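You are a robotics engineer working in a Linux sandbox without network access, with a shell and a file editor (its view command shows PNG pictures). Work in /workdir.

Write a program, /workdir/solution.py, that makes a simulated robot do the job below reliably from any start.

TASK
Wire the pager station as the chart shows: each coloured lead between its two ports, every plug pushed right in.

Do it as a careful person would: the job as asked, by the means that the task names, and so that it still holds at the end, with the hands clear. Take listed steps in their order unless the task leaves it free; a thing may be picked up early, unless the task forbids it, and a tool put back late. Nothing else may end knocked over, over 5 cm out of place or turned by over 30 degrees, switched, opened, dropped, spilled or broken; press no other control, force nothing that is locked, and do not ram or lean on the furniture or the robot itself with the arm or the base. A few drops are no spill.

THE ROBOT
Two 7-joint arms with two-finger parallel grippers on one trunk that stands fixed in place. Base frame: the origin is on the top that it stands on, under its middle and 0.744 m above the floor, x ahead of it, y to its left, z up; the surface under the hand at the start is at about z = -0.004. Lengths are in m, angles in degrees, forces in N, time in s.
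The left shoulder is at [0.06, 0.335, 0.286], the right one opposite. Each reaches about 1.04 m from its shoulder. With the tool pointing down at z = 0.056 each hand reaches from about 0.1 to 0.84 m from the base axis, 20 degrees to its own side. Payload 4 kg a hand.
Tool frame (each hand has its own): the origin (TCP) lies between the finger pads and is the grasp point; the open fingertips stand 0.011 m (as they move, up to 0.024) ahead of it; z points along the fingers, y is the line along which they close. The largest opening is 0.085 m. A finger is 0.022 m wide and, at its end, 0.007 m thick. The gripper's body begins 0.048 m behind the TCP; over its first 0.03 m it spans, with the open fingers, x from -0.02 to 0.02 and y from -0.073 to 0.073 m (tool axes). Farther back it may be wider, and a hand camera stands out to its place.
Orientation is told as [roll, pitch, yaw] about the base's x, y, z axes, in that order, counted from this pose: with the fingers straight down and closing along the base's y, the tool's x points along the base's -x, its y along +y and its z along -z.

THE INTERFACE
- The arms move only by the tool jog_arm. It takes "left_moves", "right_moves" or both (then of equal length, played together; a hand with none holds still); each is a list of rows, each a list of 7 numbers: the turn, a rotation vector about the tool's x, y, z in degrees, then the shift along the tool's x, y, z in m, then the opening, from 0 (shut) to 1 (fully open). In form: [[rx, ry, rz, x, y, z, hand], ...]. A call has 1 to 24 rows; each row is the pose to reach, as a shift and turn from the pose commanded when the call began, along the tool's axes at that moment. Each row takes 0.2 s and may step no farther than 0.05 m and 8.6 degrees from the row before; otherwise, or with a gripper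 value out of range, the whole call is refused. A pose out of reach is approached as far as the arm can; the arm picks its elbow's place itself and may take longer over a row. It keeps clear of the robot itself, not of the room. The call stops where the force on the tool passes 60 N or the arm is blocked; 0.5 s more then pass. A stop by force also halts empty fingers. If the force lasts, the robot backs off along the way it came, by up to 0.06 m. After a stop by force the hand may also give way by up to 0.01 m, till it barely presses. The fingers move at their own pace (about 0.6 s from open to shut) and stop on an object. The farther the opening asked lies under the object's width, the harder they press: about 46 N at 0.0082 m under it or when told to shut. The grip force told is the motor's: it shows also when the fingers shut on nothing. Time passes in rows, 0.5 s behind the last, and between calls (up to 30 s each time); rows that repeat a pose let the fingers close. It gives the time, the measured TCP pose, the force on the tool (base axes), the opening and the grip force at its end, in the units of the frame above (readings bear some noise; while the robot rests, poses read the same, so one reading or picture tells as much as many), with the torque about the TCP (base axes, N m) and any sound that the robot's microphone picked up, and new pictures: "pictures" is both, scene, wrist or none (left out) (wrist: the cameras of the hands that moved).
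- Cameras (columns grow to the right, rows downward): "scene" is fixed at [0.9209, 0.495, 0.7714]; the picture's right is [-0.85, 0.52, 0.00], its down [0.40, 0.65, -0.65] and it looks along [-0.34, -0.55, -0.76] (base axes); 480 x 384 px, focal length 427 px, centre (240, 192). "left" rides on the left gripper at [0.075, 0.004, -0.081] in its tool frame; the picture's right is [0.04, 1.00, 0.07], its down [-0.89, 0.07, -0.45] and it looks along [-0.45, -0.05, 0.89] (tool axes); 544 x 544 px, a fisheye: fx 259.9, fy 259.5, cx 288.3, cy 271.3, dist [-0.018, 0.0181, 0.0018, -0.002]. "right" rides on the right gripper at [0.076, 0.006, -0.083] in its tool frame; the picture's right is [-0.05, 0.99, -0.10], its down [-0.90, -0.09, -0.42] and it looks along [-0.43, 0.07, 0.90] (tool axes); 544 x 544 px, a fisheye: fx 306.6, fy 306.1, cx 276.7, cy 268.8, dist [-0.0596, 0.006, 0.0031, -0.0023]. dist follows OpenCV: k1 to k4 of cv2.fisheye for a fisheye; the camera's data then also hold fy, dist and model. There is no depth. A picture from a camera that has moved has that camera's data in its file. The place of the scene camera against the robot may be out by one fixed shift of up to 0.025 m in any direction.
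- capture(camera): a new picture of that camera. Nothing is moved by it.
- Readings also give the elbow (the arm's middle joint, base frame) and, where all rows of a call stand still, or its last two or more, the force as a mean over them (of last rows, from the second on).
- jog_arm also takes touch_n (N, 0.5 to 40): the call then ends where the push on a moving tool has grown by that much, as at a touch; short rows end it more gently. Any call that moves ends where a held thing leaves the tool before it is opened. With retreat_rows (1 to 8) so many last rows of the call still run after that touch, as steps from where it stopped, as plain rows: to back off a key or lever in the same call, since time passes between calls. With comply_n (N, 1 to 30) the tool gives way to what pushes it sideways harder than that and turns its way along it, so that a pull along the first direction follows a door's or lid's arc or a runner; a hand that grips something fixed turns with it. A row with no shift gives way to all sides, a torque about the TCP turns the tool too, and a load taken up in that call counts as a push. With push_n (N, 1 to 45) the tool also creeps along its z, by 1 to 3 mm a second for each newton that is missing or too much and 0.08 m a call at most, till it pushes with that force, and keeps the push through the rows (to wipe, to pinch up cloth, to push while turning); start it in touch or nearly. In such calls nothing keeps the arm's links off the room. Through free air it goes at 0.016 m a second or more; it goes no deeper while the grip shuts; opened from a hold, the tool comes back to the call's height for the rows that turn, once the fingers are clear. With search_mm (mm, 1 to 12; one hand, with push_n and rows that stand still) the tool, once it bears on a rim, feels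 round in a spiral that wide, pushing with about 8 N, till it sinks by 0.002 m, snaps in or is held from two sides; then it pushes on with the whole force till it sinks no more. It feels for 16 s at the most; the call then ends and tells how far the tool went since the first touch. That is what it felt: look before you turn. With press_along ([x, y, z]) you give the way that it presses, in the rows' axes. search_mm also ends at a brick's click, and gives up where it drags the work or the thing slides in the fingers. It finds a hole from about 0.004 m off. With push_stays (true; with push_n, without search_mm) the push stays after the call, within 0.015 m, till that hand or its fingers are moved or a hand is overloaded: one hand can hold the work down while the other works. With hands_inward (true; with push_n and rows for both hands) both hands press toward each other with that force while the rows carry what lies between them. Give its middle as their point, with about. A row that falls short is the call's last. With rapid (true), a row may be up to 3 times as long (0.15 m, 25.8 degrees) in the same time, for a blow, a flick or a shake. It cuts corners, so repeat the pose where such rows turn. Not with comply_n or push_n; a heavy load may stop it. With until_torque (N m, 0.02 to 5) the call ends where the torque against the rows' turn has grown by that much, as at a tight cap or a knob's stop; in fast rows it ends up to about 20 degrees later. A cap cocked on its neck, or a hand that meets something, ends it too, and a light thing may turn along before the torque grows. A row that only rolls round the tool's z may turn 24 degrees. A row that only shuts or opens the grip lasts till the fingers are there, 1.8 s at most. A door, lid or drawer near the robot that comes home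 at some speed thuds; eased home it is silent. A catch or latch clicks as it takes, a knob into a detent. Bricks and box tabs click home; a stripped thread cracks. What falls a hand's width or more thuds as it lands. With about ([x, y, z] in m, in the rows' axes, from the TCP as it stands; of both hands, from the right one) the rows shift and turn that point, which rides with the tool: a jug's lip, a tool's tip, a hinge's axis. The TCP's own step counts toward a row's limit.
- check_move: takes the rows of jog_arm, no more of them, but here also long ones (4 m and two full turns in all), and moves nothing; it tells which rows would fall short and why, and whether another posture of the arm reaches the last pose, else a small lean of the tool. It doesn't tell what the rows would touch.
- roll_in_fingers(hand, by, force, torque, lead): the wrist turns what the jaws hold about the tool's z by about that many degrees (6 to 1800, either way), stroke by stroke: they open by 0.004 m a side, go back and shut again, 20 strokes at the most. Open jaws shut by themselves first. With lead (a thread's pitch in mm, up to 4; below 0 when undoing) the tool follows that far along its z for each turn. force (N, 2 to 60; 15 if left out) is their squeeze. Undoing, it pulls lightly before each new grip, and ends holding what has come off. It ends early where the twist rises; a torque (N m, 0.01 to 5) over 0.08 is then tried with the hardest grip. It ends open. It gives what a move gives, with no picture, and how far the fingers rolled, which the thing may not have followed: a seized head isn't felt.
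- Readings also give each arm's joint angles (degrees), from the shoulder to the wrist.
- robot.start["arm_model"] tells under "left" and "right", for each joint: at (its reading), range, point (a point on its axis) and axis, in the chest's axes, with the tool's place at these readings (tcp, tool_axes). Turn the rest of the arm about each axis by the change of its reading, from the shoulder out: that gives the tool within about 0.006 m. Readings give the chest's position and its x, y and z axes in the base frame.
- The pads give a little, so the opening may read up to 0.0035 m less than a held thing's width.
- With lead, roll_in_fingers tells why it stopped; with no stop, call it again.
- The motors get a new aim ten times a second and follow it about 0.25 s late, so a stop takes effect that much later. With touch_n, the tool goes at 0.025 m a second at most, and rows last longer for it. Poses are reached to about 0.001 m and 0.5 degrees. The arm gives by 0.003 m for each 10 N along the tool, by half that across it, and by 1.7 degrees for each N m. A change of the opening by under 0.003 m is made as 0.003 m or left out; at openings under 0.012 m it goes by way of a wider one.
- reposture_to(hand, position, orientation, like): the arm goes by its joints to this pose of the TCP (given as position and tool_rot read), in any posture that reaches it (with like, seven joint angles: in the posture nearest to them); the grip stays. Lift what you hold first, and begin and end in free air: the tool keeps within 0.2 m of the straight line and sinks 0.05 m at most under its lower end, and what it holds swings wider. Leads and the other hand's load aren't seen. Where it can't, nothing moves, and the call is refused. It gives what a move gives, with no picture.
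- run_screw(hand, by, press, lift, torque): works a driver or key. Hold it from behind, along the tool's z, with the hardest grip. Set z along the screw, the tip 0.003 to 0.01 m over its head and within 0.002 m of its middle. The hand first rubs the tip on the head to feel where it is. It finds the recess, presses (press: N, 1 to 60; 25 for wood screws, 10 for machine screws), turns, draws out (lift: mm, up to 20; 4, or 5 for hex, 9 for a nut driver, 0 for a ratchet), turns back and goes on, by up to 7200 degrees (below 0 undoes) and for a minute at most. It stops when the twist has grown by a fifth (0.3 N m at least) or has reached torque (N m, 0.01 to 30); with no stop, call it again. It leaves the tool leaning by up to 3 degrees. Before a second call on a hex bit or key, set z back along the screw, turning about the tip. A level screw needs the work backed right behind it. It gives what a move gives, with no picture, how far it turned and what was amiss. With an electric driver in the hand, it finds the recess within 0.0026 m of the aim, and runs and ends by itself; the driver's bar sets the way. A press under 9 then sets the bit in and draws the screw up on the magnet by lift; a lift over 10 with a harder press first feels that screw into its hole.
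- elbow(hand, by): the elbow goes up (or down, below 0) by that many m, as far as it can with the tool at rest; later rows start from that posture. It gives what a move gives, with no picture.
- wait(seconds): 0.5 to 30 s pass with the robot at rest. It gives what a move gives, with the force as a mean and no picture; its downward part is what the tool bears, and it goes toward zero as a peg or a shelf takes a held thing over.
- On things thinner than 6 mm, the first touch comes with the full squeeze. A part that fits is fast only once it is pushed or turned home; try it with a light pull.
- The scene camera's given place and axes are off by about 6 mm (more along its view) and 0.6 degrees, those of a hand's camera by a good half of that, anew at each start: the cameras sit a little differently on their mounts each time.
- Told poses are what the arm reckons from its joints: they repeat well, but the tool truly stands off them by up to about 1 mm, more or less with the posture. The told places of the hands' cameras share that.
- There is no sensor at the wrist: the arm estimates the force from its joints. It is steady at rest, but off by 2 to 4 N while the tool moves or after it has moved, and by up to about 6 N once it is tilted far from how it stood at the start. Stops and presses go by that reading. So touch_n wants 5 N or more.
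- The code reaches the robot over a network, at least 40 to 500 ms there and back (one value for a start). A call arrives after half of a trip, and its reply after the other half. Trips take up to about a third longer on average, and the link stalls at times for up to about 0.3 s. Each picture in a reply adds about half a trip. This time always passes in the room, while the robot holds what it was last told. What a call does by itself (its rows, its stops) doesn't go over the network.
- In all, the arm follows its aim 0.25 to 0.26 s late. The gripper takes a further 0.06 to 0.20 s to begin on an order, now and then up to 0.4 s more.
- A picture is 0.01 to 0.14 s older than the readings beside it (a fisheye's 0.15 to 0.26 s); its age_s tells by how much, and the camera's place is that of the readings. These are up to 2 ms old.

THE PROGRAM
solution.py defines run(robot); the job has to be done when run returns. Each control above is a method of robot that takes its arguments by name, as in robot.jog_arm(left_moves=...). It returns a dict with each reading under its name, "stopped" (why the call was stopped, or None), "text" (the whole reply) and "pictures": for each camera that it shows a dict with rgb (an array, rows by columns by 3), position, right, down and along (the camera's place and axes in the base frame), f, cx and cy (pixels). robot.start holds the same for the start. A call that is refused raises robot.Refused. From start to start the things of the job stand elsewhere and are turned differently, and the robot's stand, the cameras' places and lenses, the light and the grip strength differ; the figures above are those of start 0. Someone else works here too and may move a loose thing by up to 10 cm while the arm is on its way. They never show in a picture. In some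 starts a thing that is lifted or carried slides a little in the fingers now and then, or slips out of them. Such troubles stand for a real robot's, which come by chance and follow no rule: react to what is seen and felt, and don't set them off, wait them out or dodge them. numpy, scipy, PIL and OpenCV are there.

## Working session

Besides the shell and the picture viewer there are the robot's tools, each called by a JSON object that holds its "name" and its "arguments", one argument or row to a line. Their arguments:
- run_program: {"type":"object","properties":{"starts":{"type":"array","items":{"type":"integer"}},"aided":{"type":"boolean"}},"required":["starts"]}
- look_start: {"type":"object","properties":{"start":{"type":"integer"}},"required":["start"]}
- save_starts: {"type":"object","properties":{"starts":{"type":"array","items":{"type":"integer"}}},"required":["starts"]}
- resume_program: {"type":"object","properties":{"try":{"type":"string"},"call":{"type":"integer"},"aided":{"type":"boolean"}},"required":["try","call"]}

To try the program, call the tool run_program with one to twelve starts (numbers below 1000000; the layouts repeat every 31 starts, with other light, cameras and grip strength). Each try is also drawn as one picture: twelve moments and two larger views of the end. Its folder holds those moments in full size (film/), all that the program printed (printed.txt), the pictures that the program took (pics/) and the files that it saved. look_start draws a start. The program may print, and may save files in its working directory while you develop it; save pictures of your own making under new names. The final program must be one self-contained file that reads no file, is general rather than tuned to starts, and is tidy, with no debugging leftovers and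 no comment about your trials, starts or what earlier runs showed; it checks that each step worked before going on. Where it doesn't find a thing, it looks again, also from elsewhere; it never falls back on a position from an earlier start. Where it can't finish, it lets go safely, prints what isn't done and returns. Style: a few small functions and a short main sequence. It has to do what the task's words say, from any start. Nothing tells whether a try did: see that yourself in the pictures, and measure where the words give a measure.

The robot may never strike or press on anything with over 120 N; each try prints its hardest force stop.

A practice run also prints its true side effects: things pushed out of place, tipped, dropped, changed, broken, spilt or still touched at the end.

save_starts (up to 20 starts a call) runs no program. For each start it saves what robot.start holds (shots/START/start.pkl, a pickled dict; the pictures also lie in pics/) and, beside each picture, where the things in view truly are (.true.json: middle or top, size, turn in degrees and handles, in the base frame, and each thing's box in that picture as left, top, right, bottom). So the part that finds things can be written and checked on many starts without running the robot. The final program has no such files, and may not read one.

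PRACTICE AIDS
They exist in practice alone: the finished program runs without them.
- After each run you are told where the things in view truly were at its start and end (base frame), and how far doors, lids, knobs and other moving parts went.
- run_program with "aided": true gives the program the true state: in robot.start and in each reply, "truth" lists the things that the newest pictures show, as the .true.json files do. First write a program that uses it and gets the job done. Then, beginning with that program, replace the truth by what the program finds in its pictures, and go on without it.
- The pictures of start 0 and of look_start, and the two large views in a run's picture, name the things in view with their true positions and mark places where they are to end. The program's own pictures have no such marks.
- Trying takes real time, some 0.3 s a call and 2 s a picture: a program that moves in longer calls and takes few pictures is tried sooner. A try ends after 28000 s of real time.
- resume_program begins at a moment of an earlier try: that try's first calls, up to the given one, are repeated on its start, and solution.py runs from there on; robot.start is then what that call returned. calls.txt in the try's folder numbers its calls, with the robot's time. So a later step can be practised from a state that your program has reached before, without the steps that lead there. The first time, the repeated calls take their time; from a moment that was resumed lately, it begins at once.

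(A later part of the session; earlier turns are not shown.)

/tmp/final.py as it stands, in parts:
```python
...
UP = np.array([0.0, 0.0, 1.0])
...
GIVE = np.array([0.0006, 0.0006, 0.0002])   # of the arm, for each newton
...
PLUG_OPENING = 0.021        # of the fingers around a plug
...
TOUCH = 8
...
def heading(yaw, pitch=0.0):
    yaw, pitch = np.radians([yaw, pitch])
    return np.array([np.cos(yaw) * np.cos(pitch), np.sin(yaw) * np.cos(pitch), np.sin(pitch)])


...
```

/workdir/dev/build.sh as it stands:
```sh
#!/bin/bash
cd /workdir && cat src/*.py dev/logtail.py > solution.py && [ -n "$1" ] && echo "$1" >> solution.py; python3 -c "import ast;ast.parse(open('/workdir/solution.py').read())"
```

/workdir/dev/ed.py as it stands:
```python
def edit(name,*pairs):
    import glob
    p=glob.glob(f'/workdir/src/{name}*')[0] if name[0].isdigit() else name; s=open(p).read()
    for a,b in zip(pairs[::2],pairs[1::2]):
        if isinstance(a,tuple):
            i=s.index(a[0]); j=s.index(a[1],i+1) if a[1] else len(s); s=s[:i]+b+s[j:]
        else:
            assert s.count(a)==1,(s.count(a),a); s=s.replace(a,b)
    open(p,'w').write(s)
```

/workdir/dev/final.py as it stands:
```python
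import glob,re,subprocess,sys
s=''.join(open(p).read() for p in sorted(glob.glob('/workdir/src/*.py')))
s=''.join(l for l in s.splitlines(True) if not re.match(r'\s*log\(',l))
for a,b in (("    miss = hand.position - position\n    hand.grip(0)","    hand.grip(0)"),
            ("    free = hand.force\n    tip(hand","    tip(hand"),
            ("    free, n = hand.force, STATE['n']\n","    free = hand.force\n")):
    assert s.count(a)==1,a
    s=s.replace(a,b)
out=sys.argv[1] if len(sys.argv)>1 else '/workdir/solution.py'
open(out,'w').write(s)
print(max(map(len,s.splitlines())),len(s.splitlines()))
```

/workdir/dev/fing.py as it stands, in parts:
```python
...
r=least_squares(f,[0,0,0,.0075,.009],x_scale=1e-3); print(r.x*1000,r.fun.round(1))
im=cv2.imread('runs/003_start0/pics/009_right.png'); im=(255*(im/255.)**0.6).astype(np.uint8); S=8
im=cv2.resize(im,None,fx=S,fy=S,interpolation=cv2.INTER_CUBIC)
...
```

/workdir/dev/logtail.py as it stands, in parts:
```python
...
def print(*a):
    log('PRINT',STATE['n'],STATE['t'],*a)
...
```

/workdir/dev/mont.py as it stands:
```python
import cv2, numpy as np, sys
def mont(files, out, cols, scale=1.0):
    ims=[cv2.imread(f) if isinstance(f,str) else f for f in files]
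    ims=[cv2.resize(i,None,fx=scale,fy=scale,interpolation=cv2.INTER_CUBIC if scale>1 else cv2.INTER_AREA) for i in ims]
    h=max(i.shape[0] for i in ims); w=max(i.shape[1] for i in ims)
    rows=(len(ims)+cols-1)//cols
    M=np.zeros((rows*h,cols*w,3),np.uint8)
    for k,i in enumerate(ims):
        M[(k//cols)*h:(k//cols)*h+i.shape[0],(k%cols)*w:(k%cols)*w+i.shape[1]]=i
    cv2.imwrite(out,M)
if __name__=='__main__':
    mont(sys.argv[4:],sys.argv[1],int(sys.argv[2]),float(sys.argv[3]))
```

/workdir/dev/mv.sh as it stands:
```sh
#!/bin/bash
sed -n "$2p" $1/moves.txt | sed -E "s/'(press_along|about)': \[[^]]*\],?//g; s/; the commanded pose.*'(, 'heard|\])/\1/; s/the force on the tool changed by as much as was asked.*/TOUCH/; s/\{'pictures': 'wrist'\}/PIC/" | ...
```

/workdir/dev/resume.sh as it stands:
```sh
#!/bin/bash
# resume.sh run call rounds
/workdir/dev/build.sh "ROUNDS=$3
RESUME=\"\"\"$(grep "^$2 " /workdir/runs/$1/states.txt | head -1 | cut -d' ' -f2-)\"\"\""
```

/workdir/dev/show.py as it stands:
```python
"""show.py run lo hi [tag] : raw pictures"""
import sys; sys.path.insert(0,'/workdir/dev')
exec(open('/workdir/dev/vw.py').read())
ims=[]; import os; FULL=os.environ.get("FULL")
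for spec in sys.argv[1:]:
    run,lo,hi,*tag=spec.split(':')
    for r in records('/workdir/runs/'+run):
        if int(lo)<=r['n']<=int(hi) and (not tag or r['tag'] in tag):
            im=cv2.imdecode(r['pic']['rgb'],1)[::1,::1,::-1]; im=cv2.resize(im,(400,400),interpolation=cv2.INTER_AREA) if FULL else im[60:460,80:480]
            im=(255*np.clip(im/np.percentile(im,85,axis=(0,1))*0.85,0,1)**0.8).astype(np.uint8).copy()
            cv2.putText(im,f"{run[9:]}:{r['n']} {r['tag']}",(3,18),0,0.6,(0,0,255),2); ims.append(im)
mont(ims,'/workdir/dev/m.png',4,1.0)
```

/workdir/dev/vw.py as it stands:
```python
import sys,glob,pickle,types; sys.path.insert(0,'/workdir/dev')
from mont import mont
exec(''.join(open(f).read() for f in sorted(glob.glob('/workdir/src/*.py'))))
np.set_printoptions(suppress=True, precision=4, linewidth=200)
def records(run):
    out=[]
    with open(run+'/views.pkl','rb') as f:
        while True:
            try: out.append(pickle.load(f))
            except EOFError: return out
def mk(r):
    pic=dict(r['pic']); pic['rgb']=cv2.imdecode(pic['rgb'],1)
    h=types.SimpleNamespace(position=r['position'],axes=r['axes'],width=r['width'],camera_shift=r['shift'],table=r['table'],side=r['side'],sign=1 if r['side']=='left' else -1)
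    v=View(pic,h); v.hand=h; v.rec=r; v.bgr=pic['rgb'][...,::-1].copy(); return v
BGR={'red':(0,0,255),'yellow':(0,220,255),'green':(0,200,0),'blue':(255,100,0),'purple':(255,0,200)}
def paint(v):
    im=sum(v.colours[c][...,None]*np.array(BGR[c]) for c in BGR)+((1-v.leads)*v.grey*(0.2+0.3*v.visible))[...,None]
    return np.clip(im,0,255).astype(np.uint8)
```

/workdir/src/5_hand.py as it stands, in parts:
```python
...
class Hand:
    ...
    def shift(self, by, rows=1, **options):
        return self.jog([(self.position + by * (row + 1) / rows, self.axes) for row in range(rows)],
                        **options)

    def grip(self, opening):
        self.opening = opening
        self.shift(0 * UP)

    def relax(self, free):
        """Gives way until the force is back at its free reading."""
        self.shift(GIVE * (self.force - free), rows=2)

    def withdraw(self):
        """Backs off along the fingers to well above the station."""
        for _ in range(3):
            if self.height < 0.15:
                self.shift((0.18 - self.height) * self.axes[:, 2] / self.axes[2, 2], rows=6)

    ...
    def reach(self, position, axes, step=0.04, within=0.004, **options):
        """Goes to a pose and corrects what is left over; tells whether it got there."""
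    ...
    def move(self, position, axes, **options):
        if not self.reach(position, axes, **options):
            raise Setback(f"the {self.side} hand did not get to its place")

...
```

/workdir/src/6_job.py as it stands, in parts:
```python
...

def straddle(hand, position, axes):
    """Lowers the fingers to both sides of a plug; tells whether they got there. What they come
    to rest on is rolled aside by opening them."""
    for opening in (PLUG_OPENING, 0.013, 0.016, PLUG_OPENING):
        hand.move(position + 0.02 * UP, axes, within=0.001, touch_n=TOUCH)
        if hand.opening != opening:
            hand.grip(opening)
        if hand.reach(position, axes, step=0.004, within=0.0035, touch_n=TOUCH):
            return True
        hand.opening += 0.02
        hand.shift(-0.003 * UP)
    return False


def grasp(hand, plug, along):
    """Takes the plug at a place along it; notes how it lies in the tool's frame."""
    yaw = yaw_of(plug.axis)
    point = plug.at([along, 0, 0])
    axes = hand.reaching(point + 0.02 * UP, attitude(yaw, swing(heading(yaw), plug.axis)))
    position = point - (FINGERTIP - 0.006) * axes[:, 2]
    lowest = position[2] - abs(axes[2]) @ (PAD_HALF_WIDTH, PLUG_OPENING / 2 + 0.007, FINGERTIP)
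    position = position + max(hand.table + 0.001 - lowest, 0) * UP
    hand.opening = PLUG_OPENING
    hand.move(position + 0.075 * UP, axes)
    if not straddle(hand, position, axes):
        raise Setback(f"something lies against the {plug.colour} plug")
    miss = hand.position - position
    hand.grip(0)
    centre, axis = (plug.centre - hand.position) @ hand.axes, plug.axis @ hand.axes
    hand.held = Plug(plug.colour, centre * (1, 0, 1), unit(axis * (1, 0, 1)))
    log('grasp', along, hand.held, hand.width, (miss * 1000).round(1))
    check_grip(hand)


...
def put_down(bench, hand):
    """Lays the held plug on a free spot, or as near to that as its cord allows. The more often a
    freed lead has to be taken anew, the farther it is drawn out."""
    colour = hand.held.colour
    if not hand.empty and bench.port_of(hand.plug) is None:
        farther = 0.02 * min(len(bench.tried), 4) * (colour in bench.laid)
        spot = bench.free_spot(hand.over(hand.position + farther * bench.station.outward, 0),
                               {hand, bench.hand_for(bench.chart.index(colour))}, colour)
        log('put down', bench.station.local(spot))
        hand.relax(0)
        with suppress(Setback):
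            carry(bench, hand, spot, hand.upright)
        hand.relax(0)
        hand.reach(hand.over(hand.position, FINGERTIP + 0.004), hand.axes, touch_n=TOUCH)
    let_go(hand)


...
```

View /workdir/dev/m.png

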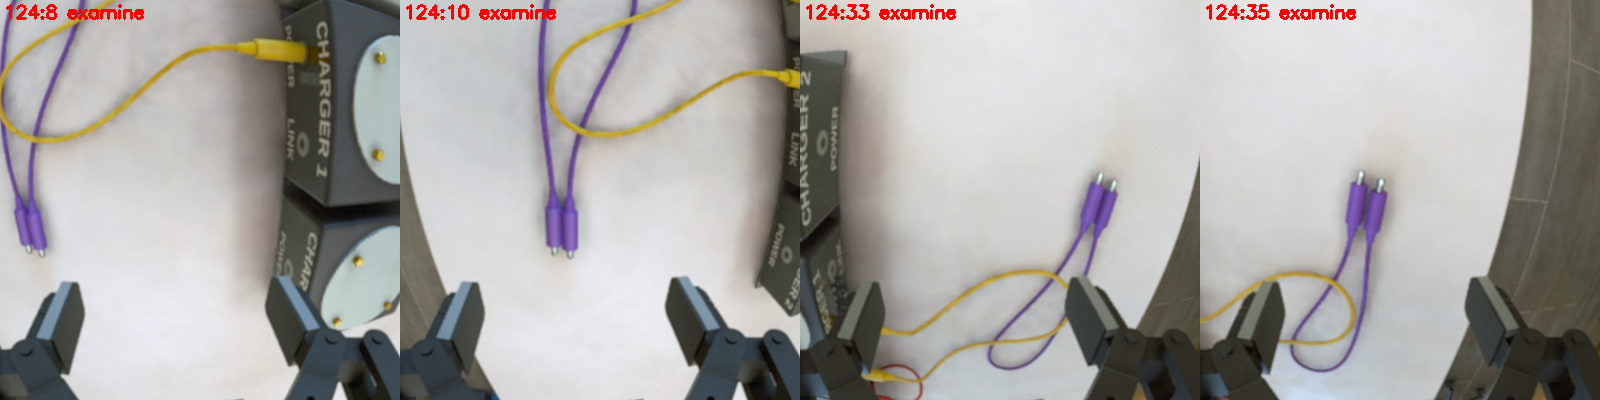

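```bash
cd /workdir/dev && python3 - <<'EOF'
from ed import edit
edit('6','''        hand.opening += 0.02
        hand.shift(-0.003 * UP)
''','''        hand.settle(1.5 * TOUCH * UP)
        hand.opening += 0.02
        hand.shift(-0.001 * UP)
''')
edit('5','''    def relax(self, free):
        """Gives way until the force is back at its free reading."""
        self.shift(GIVE * (self.force - free), rows=2)
''','''    def settle(self, force):
        """Gives way or leans on what it touches, so that it feels about this force."""
        self.shift(GIVE * (self.force - force), rows=2)
''')
EOF
cd ..; sed -i 's/hand\.relax(/hand.settle(/' src/6_job.py; grep -n "relax" src/*.py; dev/resume.sh 028_start124 361 1
```

```text
(no output)
```

{"name": "resume_program", "arguments": {
  "try": "028_start124",
  "call": 361
}}

```text
start 124: the program ran to its end; ended at 893 s after 32 calls; force stops 0; side effects: none; picture: runs/032_start124/film.png
truly, at the start (base frame, m): blue station lead middle [0.585, -0.25, -0.001]; blue station plug middle [0.698, -0.215, 0.001], turned 95.0 degrees; blue station plug middle [0.701, -0.256, 0.001], turned 95.0 degrees; green station lead middle [0.622, -0.086, 0.01]; green station plug middle [0.702, -0.087, 0.001], turned 67.0 degrees; green station plug middle [0.687, -0.122, 0.001], turned -112.0 degrees; red station lead middle [0.583, -0.339, -0.001]; red station plug middle [0.693, -0.304, 0.001], turned 96.0 degrees; red station plug middle [0.697, -0.345, 0.001], turned 96.0 degrees; yellow station lead middle [0.479, 0.211, -0.001]; yellow station plug middle [0.592, 0.239, 0.001], turned -87.0 degrees; yellow station plug middle [0.594, 0.199, 0.001], turned -87.0 degrees; purple station lead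 middle [0.507, 0.272, 0.0]; purple station plug middle [0.599, 0.342, 0.001], turned 118.0 degrees; purple station plug middle [0.618, 0.307, 0.001], turned 118.0 degrees; pager station middle [0.386, -0.001, 0.058], turned 94.0 degrees
truly, at the end (base frame, m): blue station lead middle [0.467, -0.22, 0.056]; blue station plug middle [0.461, -0.133, 0.03], turned 93.0 degrees; blue station plug middle [0.469, -0.296, 0.03], turned -88.0 degrees; green station lead middle [0.527, -0.128, 0.028]; green station plug middle [0.465, -0.205, 0.03], turned 93.0 degrees; green station plug middle [0.458, -0.081, 0.03], turned 94.0 degrees; red station lead middle [0.482, -0.003, 0.006]; red station plug middle [0.457, -0.028, 0.03], turned -80.0 degrees; red station plug middle [0.453, 0.041, 0.03], turned -85.0 degrees; yellow station lead middle [0.546, 0.162, 0.011]; yellow station plug middle [0.45, 0.095, 0.03], turned 91.0 degrees; yellow station plug middle [0.447, 0.163, 0.03], turned 98.0 degrees; purple station lead middle [0.602, 0.169, -0.001]; purple station plug middle [0.605, 0.283, 0.001], turned -179.0 degrees; purple station plug middle [0.619, 0.28, 0.001], turned -179.0 degrees; pager station middle [0.384, -0.001, 0.058], turned 93.0 degrees
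t 892.4 calls 32 | 31 890.5000 something lies against the purple plug. | 32 892.4000 Not done: no plug is seated in port 9, 10.
```

```bash
cd /workdir && dev/mv.sh runs/032_start124 11,34 120; grep -E "^(fit|grasp|clutter)" runs/032_start124/log.txt
```

```text
11 l n=1 [0.604 0.2995 0.0952] err=[ 0.2 -0.1 -0.4] [0.1, -0.1, 90.5] F=[0.1 1.5 0. ] w=0.0215  ['stops so far: 1']
12 l n=2 [0.6037 0.2997 0.0405] err=[-0.1 0.1 -0.1] [0.1, -0.1, 90.5] F=[0.6 1.4 1.7] w=0.0215  {'touch_n': 8} ['stops s
13 l n=5 [0.6094 0.3001 0.0279] err=[5.6 0.5 7.3] [-0.8, 0.0, 90.6] F=[ 0.9 -0.2 -0.9] w=0.0215  {'touch_n': 8} ['stops 
14 l n=2 [0.6095 0.3001 0.026 ] err=[-0.4 0.1 0.7] [-0.8, 0.0, 90.6] F=[ 0.7 -0.1 -1.4] w=0.0215  ['stops so far: 1']
15 l n=1 [0.609 0.2999 0.0249] err=[-0.5 -0.2 -0.1] [-0.8, 0.0, 90.6] F=[ 0.5 -0.3 -0.8] w=0.0415  ['stops so far: 1']
16 l n=1 [0.6045 0.2994 0.0406] err=[ 0.7 -0.2 0. ] [-0.1, 0.0, 90.6] F=[ 0.3 1.5 -0.2] w=0.0415  {'touch_n': 8} ['stops
17 l n=1 [0.6045 0.2994 0.0403] err=[ 0. 0. -0.3] [-0.1, 0.0, 90.6] F=[ 0.3 1.3 -0.1] w=0.0125  ['stops so far: 1']
18 l n=5 [0.605 0.3 0.0307] err=[ 1.2 0.4 10.1] [-0.2, 0.1, 90.6] F=[1.6 2.1 0.5] w=0.0125  {'touch_n': 8} ['stops so fa
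19 l n=2 [0.6056 0.3 0.0304] err=[-0.4 -1.3 2. ] [-0.3, 0.2, 90.5] F=[1. 0.8 4. ] w=0.0125  ['stops so far: 1']
20 l n=1 [0.6044 0.3007 0.0267] err=[-1.2 0.7 -2.7] [0.0, -0.1, 90.5] F=[ 0.2 1.4 -0.7] w=0.0336  ['stops so far: 1']
21 l n=1 [0.6041 0.2999 0.0406] err=[0.3 0.3 0. ] [0.0, -0.1, 90.5] F=[ 0.8 -0.6 -0.2] w=0.0336  {'touch_n': 8} ['stops 
22 l n=1 [0.604 0.2995 0.0406] err=[-0.1 -0.4 0. ] [0.2, 0.1, 90.5] F=[ 0.2 -1.1 -0.1] w=0.0157  ['stops so far: 1']
23 l n=6 [0.6049 0.2996 0.0306] err=[ 1.1 0. 10. ] [0.0, 0.1, 90.5] F=[0.6 1.6 0.5] w=0.0157  {'touch_n': 8} ['stops so 
24 l n=2 [0.605 0.2997 0.0305] err=[-0.3 -0.9 2.2] [-0.2, 0.2, 90.4] F=[1.2 0.6 2.9] w=0.0157  ['stops so far: 1']
25 l n=1 [0.604 0.3013 0.0271] err=[-1. 1.6 -2.4] [0.0, 0.1, 90.4] F=[ 1.1 0.2 -0.2] w=0.0365  ['stops so far: 1']
26 l n=1 [0.6046 0.2988 0.0407] err=[ 0.8 -0.8 0.1] [-0.1, 0.1, 90.4] F=[ 1.8 0.4 -0.2] w=0.0365  {'touch_n': 8} ['stops
27 l n=1 [0.6031 0.2999 0.0404] err=[-0.7 0.3 -0.2] [0.0, 0.1, 90.4] F=[2. 0.6 0.5] w=0.0365  {'touch_n': 8} ['stops so 
28 l n=1 [0.6032 0.2997 0.0404] err=[ 0.1 -0.2 0. ] [0.3, -0.2, 90.4] F=[ 2.2 -0.1 0. ] w=0.0203  ['stops so far: 1']
29 l n=5 [0.6047 0.2999 0.0302] err=[0.9 0.3 9.6] [-0.1, 0.2, 90.4] F=[0.5 1.3 2.2] w=0.0209  {'touch_n': 8} ['stops so 
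30 l n=2 [0.6049 0.3 0.03 ] err=[-0.1 -0.7 1.8] [-0.3, 0.2, 90.4] F=[0.5 0.2 4.6] w=0.0209  ['stops so far: 1']
31 l n=1 [0.6041 0.3008 0.027 ] err=[-0.8 0.8 -2. ] [-0.2, 0.2, 90.7] F=[-0.8 0.4 0.8] w=0.0409  ['stops so far: 1']
32 l n=6 [0.6036 0.301 0.1757] err=[ 0. -0.3 0.3] [-0.2, 0.2, 90.7] F=[-0.7 0.9 0.6] w=0.0409  ['stops so far: 1']
fit Plug(colour='purple', centre=array([ 0.6039,  0.2826, -0.0001]), axis=array([-0.0087,  0.9988,  0.049 ])) 0.5608
clutter [0.076, 0.19]
```

```bash
cd /workdir/dev && python3 - <<'EOF'
from ed import edit
edit('6',('def straddle','def grasp(hand'),
'''def straddle(hand, position, axes):
    """Lowers the fingers to both sides of a lead; tells whether they got there."""
    hand.move(position + 0.02 * UP, axes, within=0.001, touch_n=TOUCH)
    return hand.reach(position, axes, step=0.004, within=0.0035, touch_n=TOUCH)


def part_cords(hand, position, axes):
    """Spreads the fingers around a cord, which pushes away a lead that lies alongside."""
    hand.grip(2 * PLUG_OPENING)
    hand.shift(0.02 * UP)
    hand.grip(0.008)
    straddle(hand, position, axes)
    hand.opening = 2 * PLUG_OPENING
    hand.shift(-0.002 * UP)


''',
'''    if not straddle(hand, position, axes):
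''','''    if not straddle(hand, position, axes):
        part_cords(hand, position - (0.048 + along) * heading(yaw), axes)
''')
EOF
cd ..; dev/resume.sh 028_start124 361 2
```

```text
(no output)
```

{"name": "resume_program", "arguments": {
  "try": "028_start124",
  "call": 361
}}

```text
start 124: the program ran to its end; ended at 964 s after 51 calls; force stops 0; side effects: none; picture: runs/033_start124/film.png
truly, at the start (base frame, m): blue station lead middle [0.585, -0.25, -0.001]; blue station plug middle [0.698, -0.215, 0.001], turned 95.0 degrees; blue station plug middle [0.701, -0.256, 0.001], turned 95.0 degrees; green station lead middle [0.622, -0.086, 0.01]; green station plug middle [0.702, -0.087, 0.001], turned 67.0 degrees; green station plug middle [0.687, -0.122, 0.001], turned -112.0 degrees; red station lead middle [0.583, -0.339, -0.001]; red station plug middle [0.693, -0.304, 0.001], turned 96.0 degrees; red station plug middle [0.697, -0.345, 0.001], turned 96.0 degrees; yellow station lead middle [0.479, 0.211, -0.001]; yellow station plug middle [0.592, 0.239, 0.001], turned -87.0 degrees; yellow station plug middle [0.594, 0.199, 0.001], turned -87.0 degrees; purple station lead middle [0.507, 0.272, 0.0]; purple station plug middle [0.599, 0.342, 0.001], turned 118.0 degrees; purple station plug middle [0.618, 0.307, 0.001], turned 118.0 degrees; pager station middle [0.386, -0.001, 0.058], turned 94.0 degrees
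truly, at the end (base frame, m): blue station lead middle [0.467, -0.22, 0.056]; blue station plug middle [0.461, -0.133, 0.03], turned 93.0 degrees; blue station plug middle [0.469, -0.296, 0.03], turned -88.0 degrees; green station lead middle [0.527, -0.128, 0.028]; green station plug middle [0.465, -0.205, 0.03], turned 93.0 degrees; green station plug middle [0.458, -0.081, 0.03], turned 94.0 degrees; red station lead middle [0.482, -0.003, 0.006]; red station plug middle [0.457, -0.028, 0.03], turned -80.0 degrees; red station plug middle [0.453, 0.041, 0.03], turned -85.0 degrees; yellow station lead middle [0.545, 0.164, 0.01]; yellow station plug middle [0.45, 0.095, 0.03], turned 92.0 degrees; yellow station plug middle [0.447, 0.163, 0.03], turned 96.0 degrees; purple station lead middle [0.524, 0.365, 0.009]; purple station plug middle [0.631, 0.303, 0.001], turned -120.0 degrees; purple station plug middle [0.439, 0.302, 0.03], turned -88.0 degrees; pager station middle [0.384, -0.001, 0.058], turned 93.0 degrees
t 964.4 calls 51 | 19 878.0000 something lies against the purple plug. | 51 964.4000 Not done: no plug is seated in port 9.
```

```bash
cd /workdir && dev/mv.sh runs/033_start124 12,21 120; grep -E "^(fit|grasp|clutter)" runs/033_start124/log.txt;  python3 dev/show.py 033_start124:0:60:examine
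```

```text
12 l n=2 [0.6037 0.2992 0.0398] err=[-0.1 -0.3 -0.8] [-0.1, 0.0, 90.2] F=[0.7 1.4 0.6] w=0.0215  {'touch_n': 8} ['stops 
13 l n=5 [0.6075 0.2998 0.0271] err=[3.7 0.3 6.5] [-0.8, 0.1, 90.3] F=[ 1.2 -0.5 0.4] w=0.0215  {'touch_n': 8} ['stops s
14 l n=1 [0.6075 0.2996 0.027 ] err=[ 0. -0.2 -0.1] [-0.8, 0.1, 90.3] F=[ 1.2 -0.5 0.4] w=0.0423  ['stops so far: 1']
15 l n=1 [0.6075 0.3 0.0475] err=[0. 0.4 0.5] [-0.9, 0.1, 90.3] F=[-0.5 -0.7 0.2] w=0.0423  ['stops so far: 1']
16 l n=1 [0.6075 0.2997 0.0472] err=[ 0. -0.3 -0.3] [-0.8, 0.1, 90.3] F=[-0.5 -0.7 0.4] w=0.0087  ['stops so far: 1']
17 l n=2 [0.6039 0.2347 0.0406] err=[-0.2 0.2 0. ] [0.1, -0.3, 90.2] F=[-0.2 0.5 -0.2] w=0.0087  {'touch_n': 8} ['stops 
18 l n=6 [0.6058 0.234 0.0228] err=[ 1.7 -0.5 2.2] [-0.3, 0.4, 90.2] F=[0.2 1.9 3.8] w=0.0081  {'touch_n': 8} ['stops so
19 l n=1 [0.6048 0.2342 0.0208] err=[-1. 0.2 0. ] [0.0, 0.1, 90.2] F=[-0.2 1.9 5.8] w=0.042  ['stops so far: 1']
20 l n=6 [0.6039 0.2349 0.1733] err=[-0.9 0.4 -2.1] [-0.1, 0.4, 90.2] F=[1. 1.5 0.4] w=0.042  ['stops so far: 1']
21 r n=2 [ 0.5632 -0.2622 0.2954] err=[ 0.4 -1.1 0.2] [-0.1, 3.8, -177.2] F=[-0.3 0.2 -0.3] w=0.0853  ['stops so far: 1'
fit Plug(colour='purple', centre=array([0.6038, 0.2825, 0.0001]), axis=array([-0.005 ,  0.9997,  0.0259])) 0.5584
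clutter [0.074, 0.191]
fit Plug(colour='purple', centre=array([ 0.6284,  0.2803, -0.0001]), axis=array([0.0198, 0.9997, 0.0136])) 0.7959
clutter [0.002, 0.002]
grasp -0.0030 Plug(colour='purple', centre=array([-0.003 ,  0.    ,  0.0205]), axis=array([-1.   , -0.   , -0.007])) 0.0113 [0.5 0.  0.8]
```

View /workdir/dev/m.png

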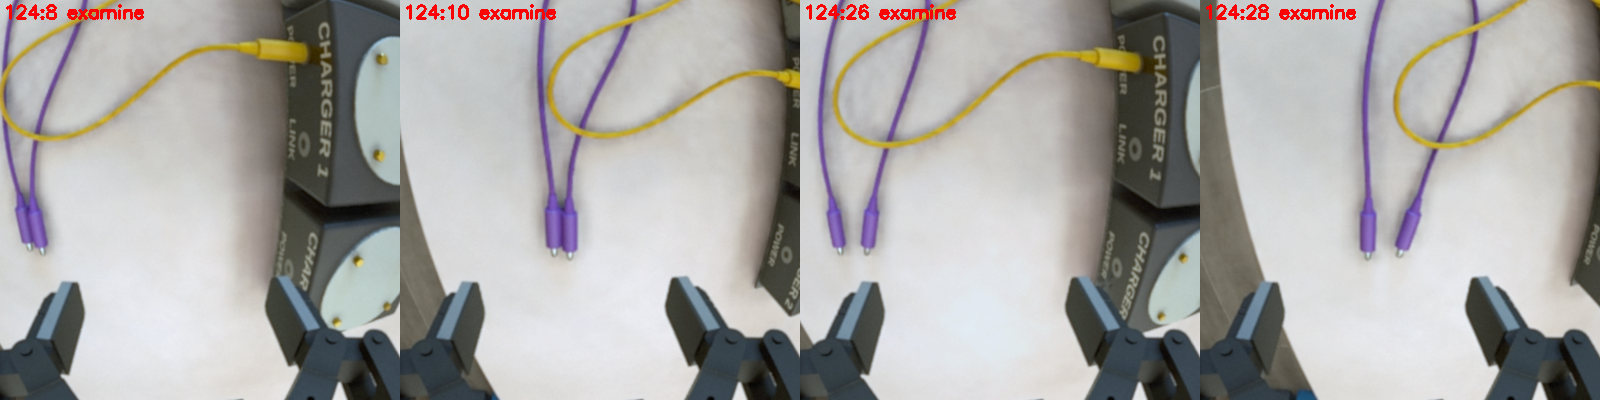

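```bash
cd /workdir && dev/build.sh "
def run(robot):
    P=builtins.print
    h=Hand(robot,'right'); h.opening=0
    P(h.position,h.force, robot.start['right_torque'])
    r=robot.wait(seconds=1); h._read(r); P(h.position,h.force)
    r=h.shift(-0.1*h.axes[:,2],rows=6); P(h.position,h.force,r['stopped'])
"; python3 - <<'EOF'
import re,glob,numpy as np
F=[]
for f in glob.glob('/workdir/runs/02[6-9]*/moves.txt'):
    for l in open(f):
        if 'push_stays' in l: F.append([float(x) for x in re.search(r'F=\[(.*?)\]',l)[1].split()])
F=np.array(F); print(len(F),np.percentile(np.linalg.norm(F,axis=1),[0,10,50,90,100]),np.percentile(F[:,2],[0,10,50,90,100]))
EOF
```

```text
484 [39.18698764 42.3421293  44.42668116 46.15876948 49.80652568] [35.1 40.1 42.  44.  47.5]
```

{"name": "resume_program", "arguments": {
  "try": "029_start137",
  "call": 239
}}

```text
start 137: the program ran to its end; ended at 696 s after 2 calls; force stops 0; side effects: none; picture: runs/034_start137/film.png
truly, at the start (base frame, m): blue station lead middle [0.514, -0.226, -0.005]; blue station plug middle [0.632, -0.228, -0.001], turned -163.0 degrees; blue station plug middle [0.621, -0.28, -0.004], turned 79.0 degrees; green station lead middle [0.595, -0.253, -0.006]; green station plug middle [0.707, -0.216, -0.004], turned 98.0 degrees; green station plug middle [0.712, -0.256, -0.004], turned 98.0 degrees; red station lead middle [0.573, -0.42, 0.002]; red station plug middle [0.632, -0.38, -0.004], turned -92.0 degrees; red station plug middle [0.63, -0.42, -0.004], turned -92.0 degrees; yellow station lead middle [0.615, 0.135, 0.002]; yellow station plug middle [0.715, 0.094, -0.004], turned 52.0 degrees; yellow station plug middle [0.692, 0.064, -0.004], turned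 -128.0 degrees; purple station lead middle [0.673, 0.262, -0.006]; purple station plug middle [0.773, 0.207, -0.004], turned -127.0 degrees; purple station plug middle [0.749, 0.175, -0.004], turned -127.0 degrees; pager station middle [0.434, -0.027, 0.051], turned 78.0 degrees
truly, at the end (base frame, m): blue station lead middle [0.512, -0.28, 0.002]; blue station plug middle [0.471, -0.168, 0.024], turned 88.0 degrees; blue station plug middle [0.439, -0.323, 0.024], turned -103.0 degrees; green station lead middle [0.594, -0.251, -0.006]; green station plug middle [0.707, -0.215, -0.004], turned 98.0 degrees; green station plug middle [0.712, -0.256, -0.004], turned 98.0 degrees; red station lead middle [0.573, -0.42, 0.002]; red station plug middle [0.632, -0.38, -0.004], turned -92.0 degrees; red station plug middle [0.63, -0.42, -0.004], turned -92.0 degrees; yellow station lead middle [0.625, 0.074, 0.016]; yellow station plug middle [0.517, 0.048, 0.024], turned 82.0 degrees; yellow station plug middle [0.531, 0.112, 0.024], turned 78.0 degrees; purple station lead middle [0.658, 0.2, 0.013]; purple station plug middle [0.541, 0.163, 0.023], turned -95.0 degrees; purple station plug middle [0.557, 0.244, 0.024], turned 77.0 degrees; pager station middle [0.432, -0.026, 0.051], turned 78.0 degrees
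[0.4688 0.059  0.0791] [-12.7 -11.9  43.1] [0.07, 0.41, 0.04]
[0.4688 0.059  0.0791] [-12.6 -12.   43.1]
[0.4617 0.0252 0.1474] [-1.1  0.8 -1.5] None
```

```bash
cd /workdir/dev && python3 - <<'EOF'
from ed import edit
edit('5','''        """Backs off along the fingers to well above the station."""
''','''        """Eases off any push, then backs off along the fingers to well above the station."""
        if self.force[2] > 2 * TOUCH:
            self.shift(0.015 * UP, rows=6)
''')
EOF
cd ..; ls runs/030_start153/pics | grep png | sed 's/_left.png/l/; s/_right.png/r/' | tr '\n' ' '
```

```text
000l 000r 000_scene.png 007l 008r 012l 013r 016l 023r 034r 039l 041r 044l 046l 063l 081l 082r 085l 087l 100l 117l 118r 122r 124r 133l 135l 155r 175l 176r 178r 180r 190r 215l 217r 220r 222r 237r 252l 253r 255r 257r 266r 282l 283r 287l 289l 309l 310r 313l 315l 323l 338l 339r 342l 344l 354l 356l 358l 369l 370r 372l 374l 384l 386l 401l 402r 404r 406r 420r 434l 435r 439r 441r 451r 466l 467r 
```

```bash
cd /workdir && cat > /tmp/t.py <<'EOF'
import sys,cv2,numpy as np; sys.path.insert(0,'/workdir/dev')
from mont import mont
ims=[]
for n in (354,356,358,384,386,133,135):
    im=cv2.imread(f'/workdir/runs/030_start153/pics/{n}_left.png')[130:530,80:480]
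    im=(255*np.clip(im/np.percentile(im,90,axis=(0,1))*0.85,0,1)**0.7).astype(np.uint8).copy(); cv2.putText(im,str(n),(3,18),0,0.6,(0,0,255),2); ims.append(im)
mont(ims,'/workdir/dev/m.png',4,1)
EOF
python3 /tmp/t.py; grep -c "^port . None" runs/02[6-9]*/log.txt | grep -v ":0"
```

```text
runs/028_start185/log.txt:1
```

View /workdir/dev/m.png

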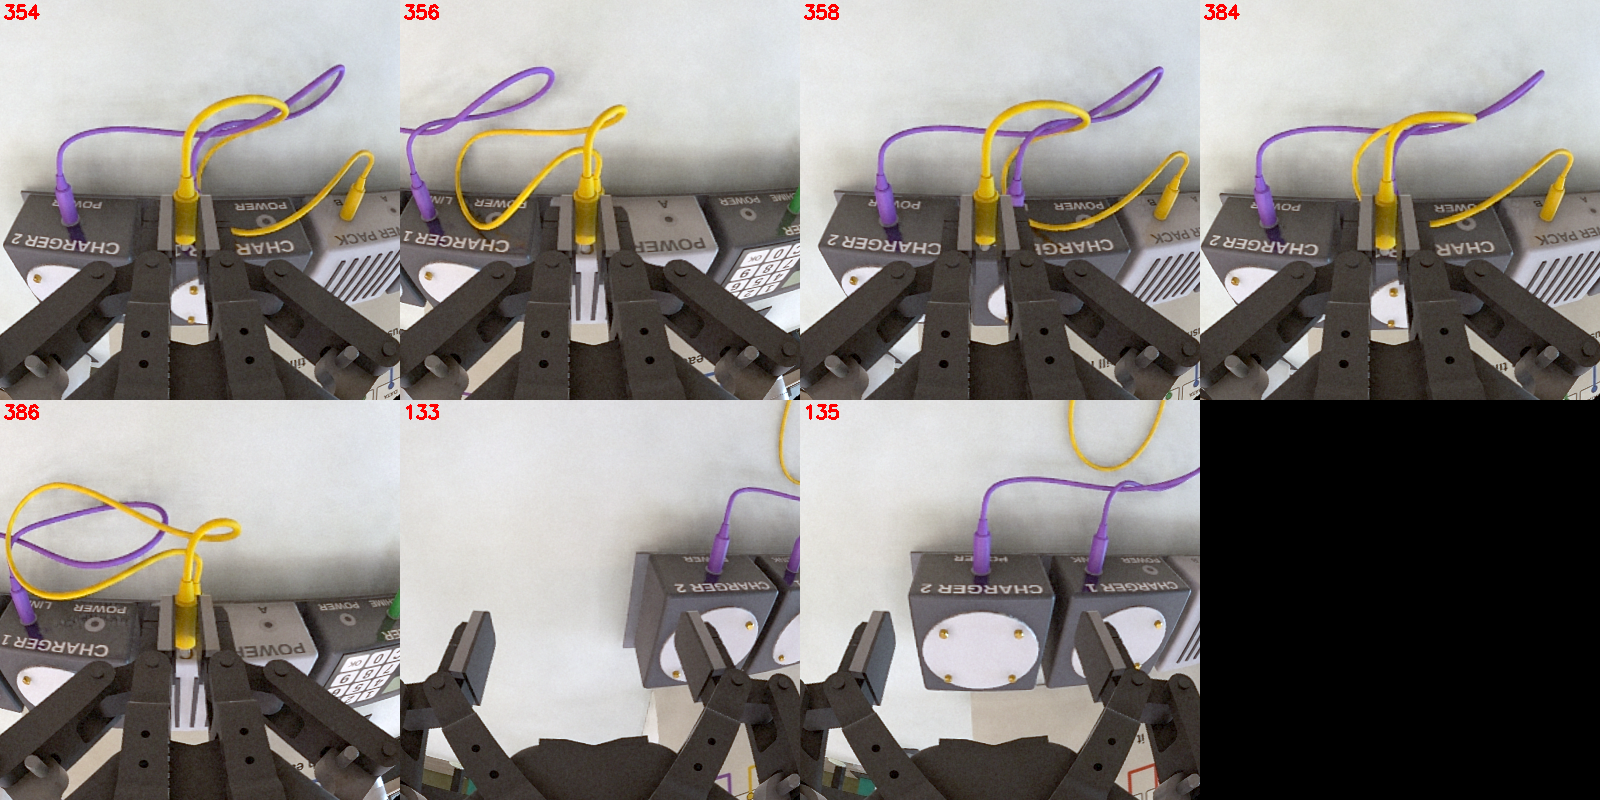

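```bash
cd /workdir && python3 dev/final.py && python3 -c "
import solution" && grep -n -A7 "def withdraw" solution.py && sed -n '/^def straddle/,/^def check_grip/p' solution.py; grep -n -E "\blog\(|STATE|open\(" solution.py
```

```text
109 1172
582:    def withdraw(self):
583-        """Eases off any push, then backs off along the fingers to well above the station."""
584-        if self.force[2] > 2 * TOUCH:
585-            self.shift(0.015 * UP, rows=6)
586-        for _ in range(3):
587-            if self.height < 0.15:
588-                self.shift((0.18 - self.height) * self.axes[:, 2] / self.axes[2, 2], rows=6)
589-
def straddle(hand, position, axes):
    """Lowers the fingers to both sides of a lead; tells whether they got there."""
    hand.move(position + 0.02 * UP, axes, within=0.001, touch_n=TOUCH)
    return hand.reach(position, axes, step=0.004, within=0.0035, touch_n=TOUCH)


def part_cords(hand, position, axes):
    """Spreads the fingers around a cord, which pushes away a lead that lies alongside."""
    hand.grip(2 * PLUG_OPENING)
    hand.shift(0.02 * UP)
    hand.grip(0.008)
    straddle(hand, position, axes)
    hand.opening = 2 * PLUG_OPENING
    hand.shift(-0.002 * UP)


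def grasp(hand, plug, along):
    """Takes the plug at a place along it; notes how it lies in the tool's frame."""
    yaw = yaw_of(plug.axis)
    point = plug.at([along, 0, 0])
    axes = hand.reaching(point + 0.02 * UP, attitude(yaw, swing(heading(yaw), plug.axis)))
    position = point - (FINGERTIP - 0.006) * axes[:, 2]
    lowest = position[2] - abs(axes[2]) @ (PAD_HALF_WIDTH, PLUG_OPENING / 2 + 0.007, FINGERTIP)
    position = position + max(hand.table + 0.001 - lowest, 0) * UP
    hand.opening = PLUG_OPENING
    hand.move(position + 0.075 * UP, axes)
    if not straddle(hand, position, axes):
        part_cords(hand, position - (0.048 + along) * heading(yaw), axes)
        raise Setback(f"something lies against the {plug.colour} plug")
    hand.grip(0)
    centre, axis = (plug.centre - hand.position) @ hand.axes, plug.axis @ hand.axes
    hand.held = Plug(plug.colour, centre * (1, 0, 1), unit(axis * (1, 0, 1)))
    check_grip(hand)


def check_grip(hand):
251:    brightness = np.log(view.grey + 20)
```

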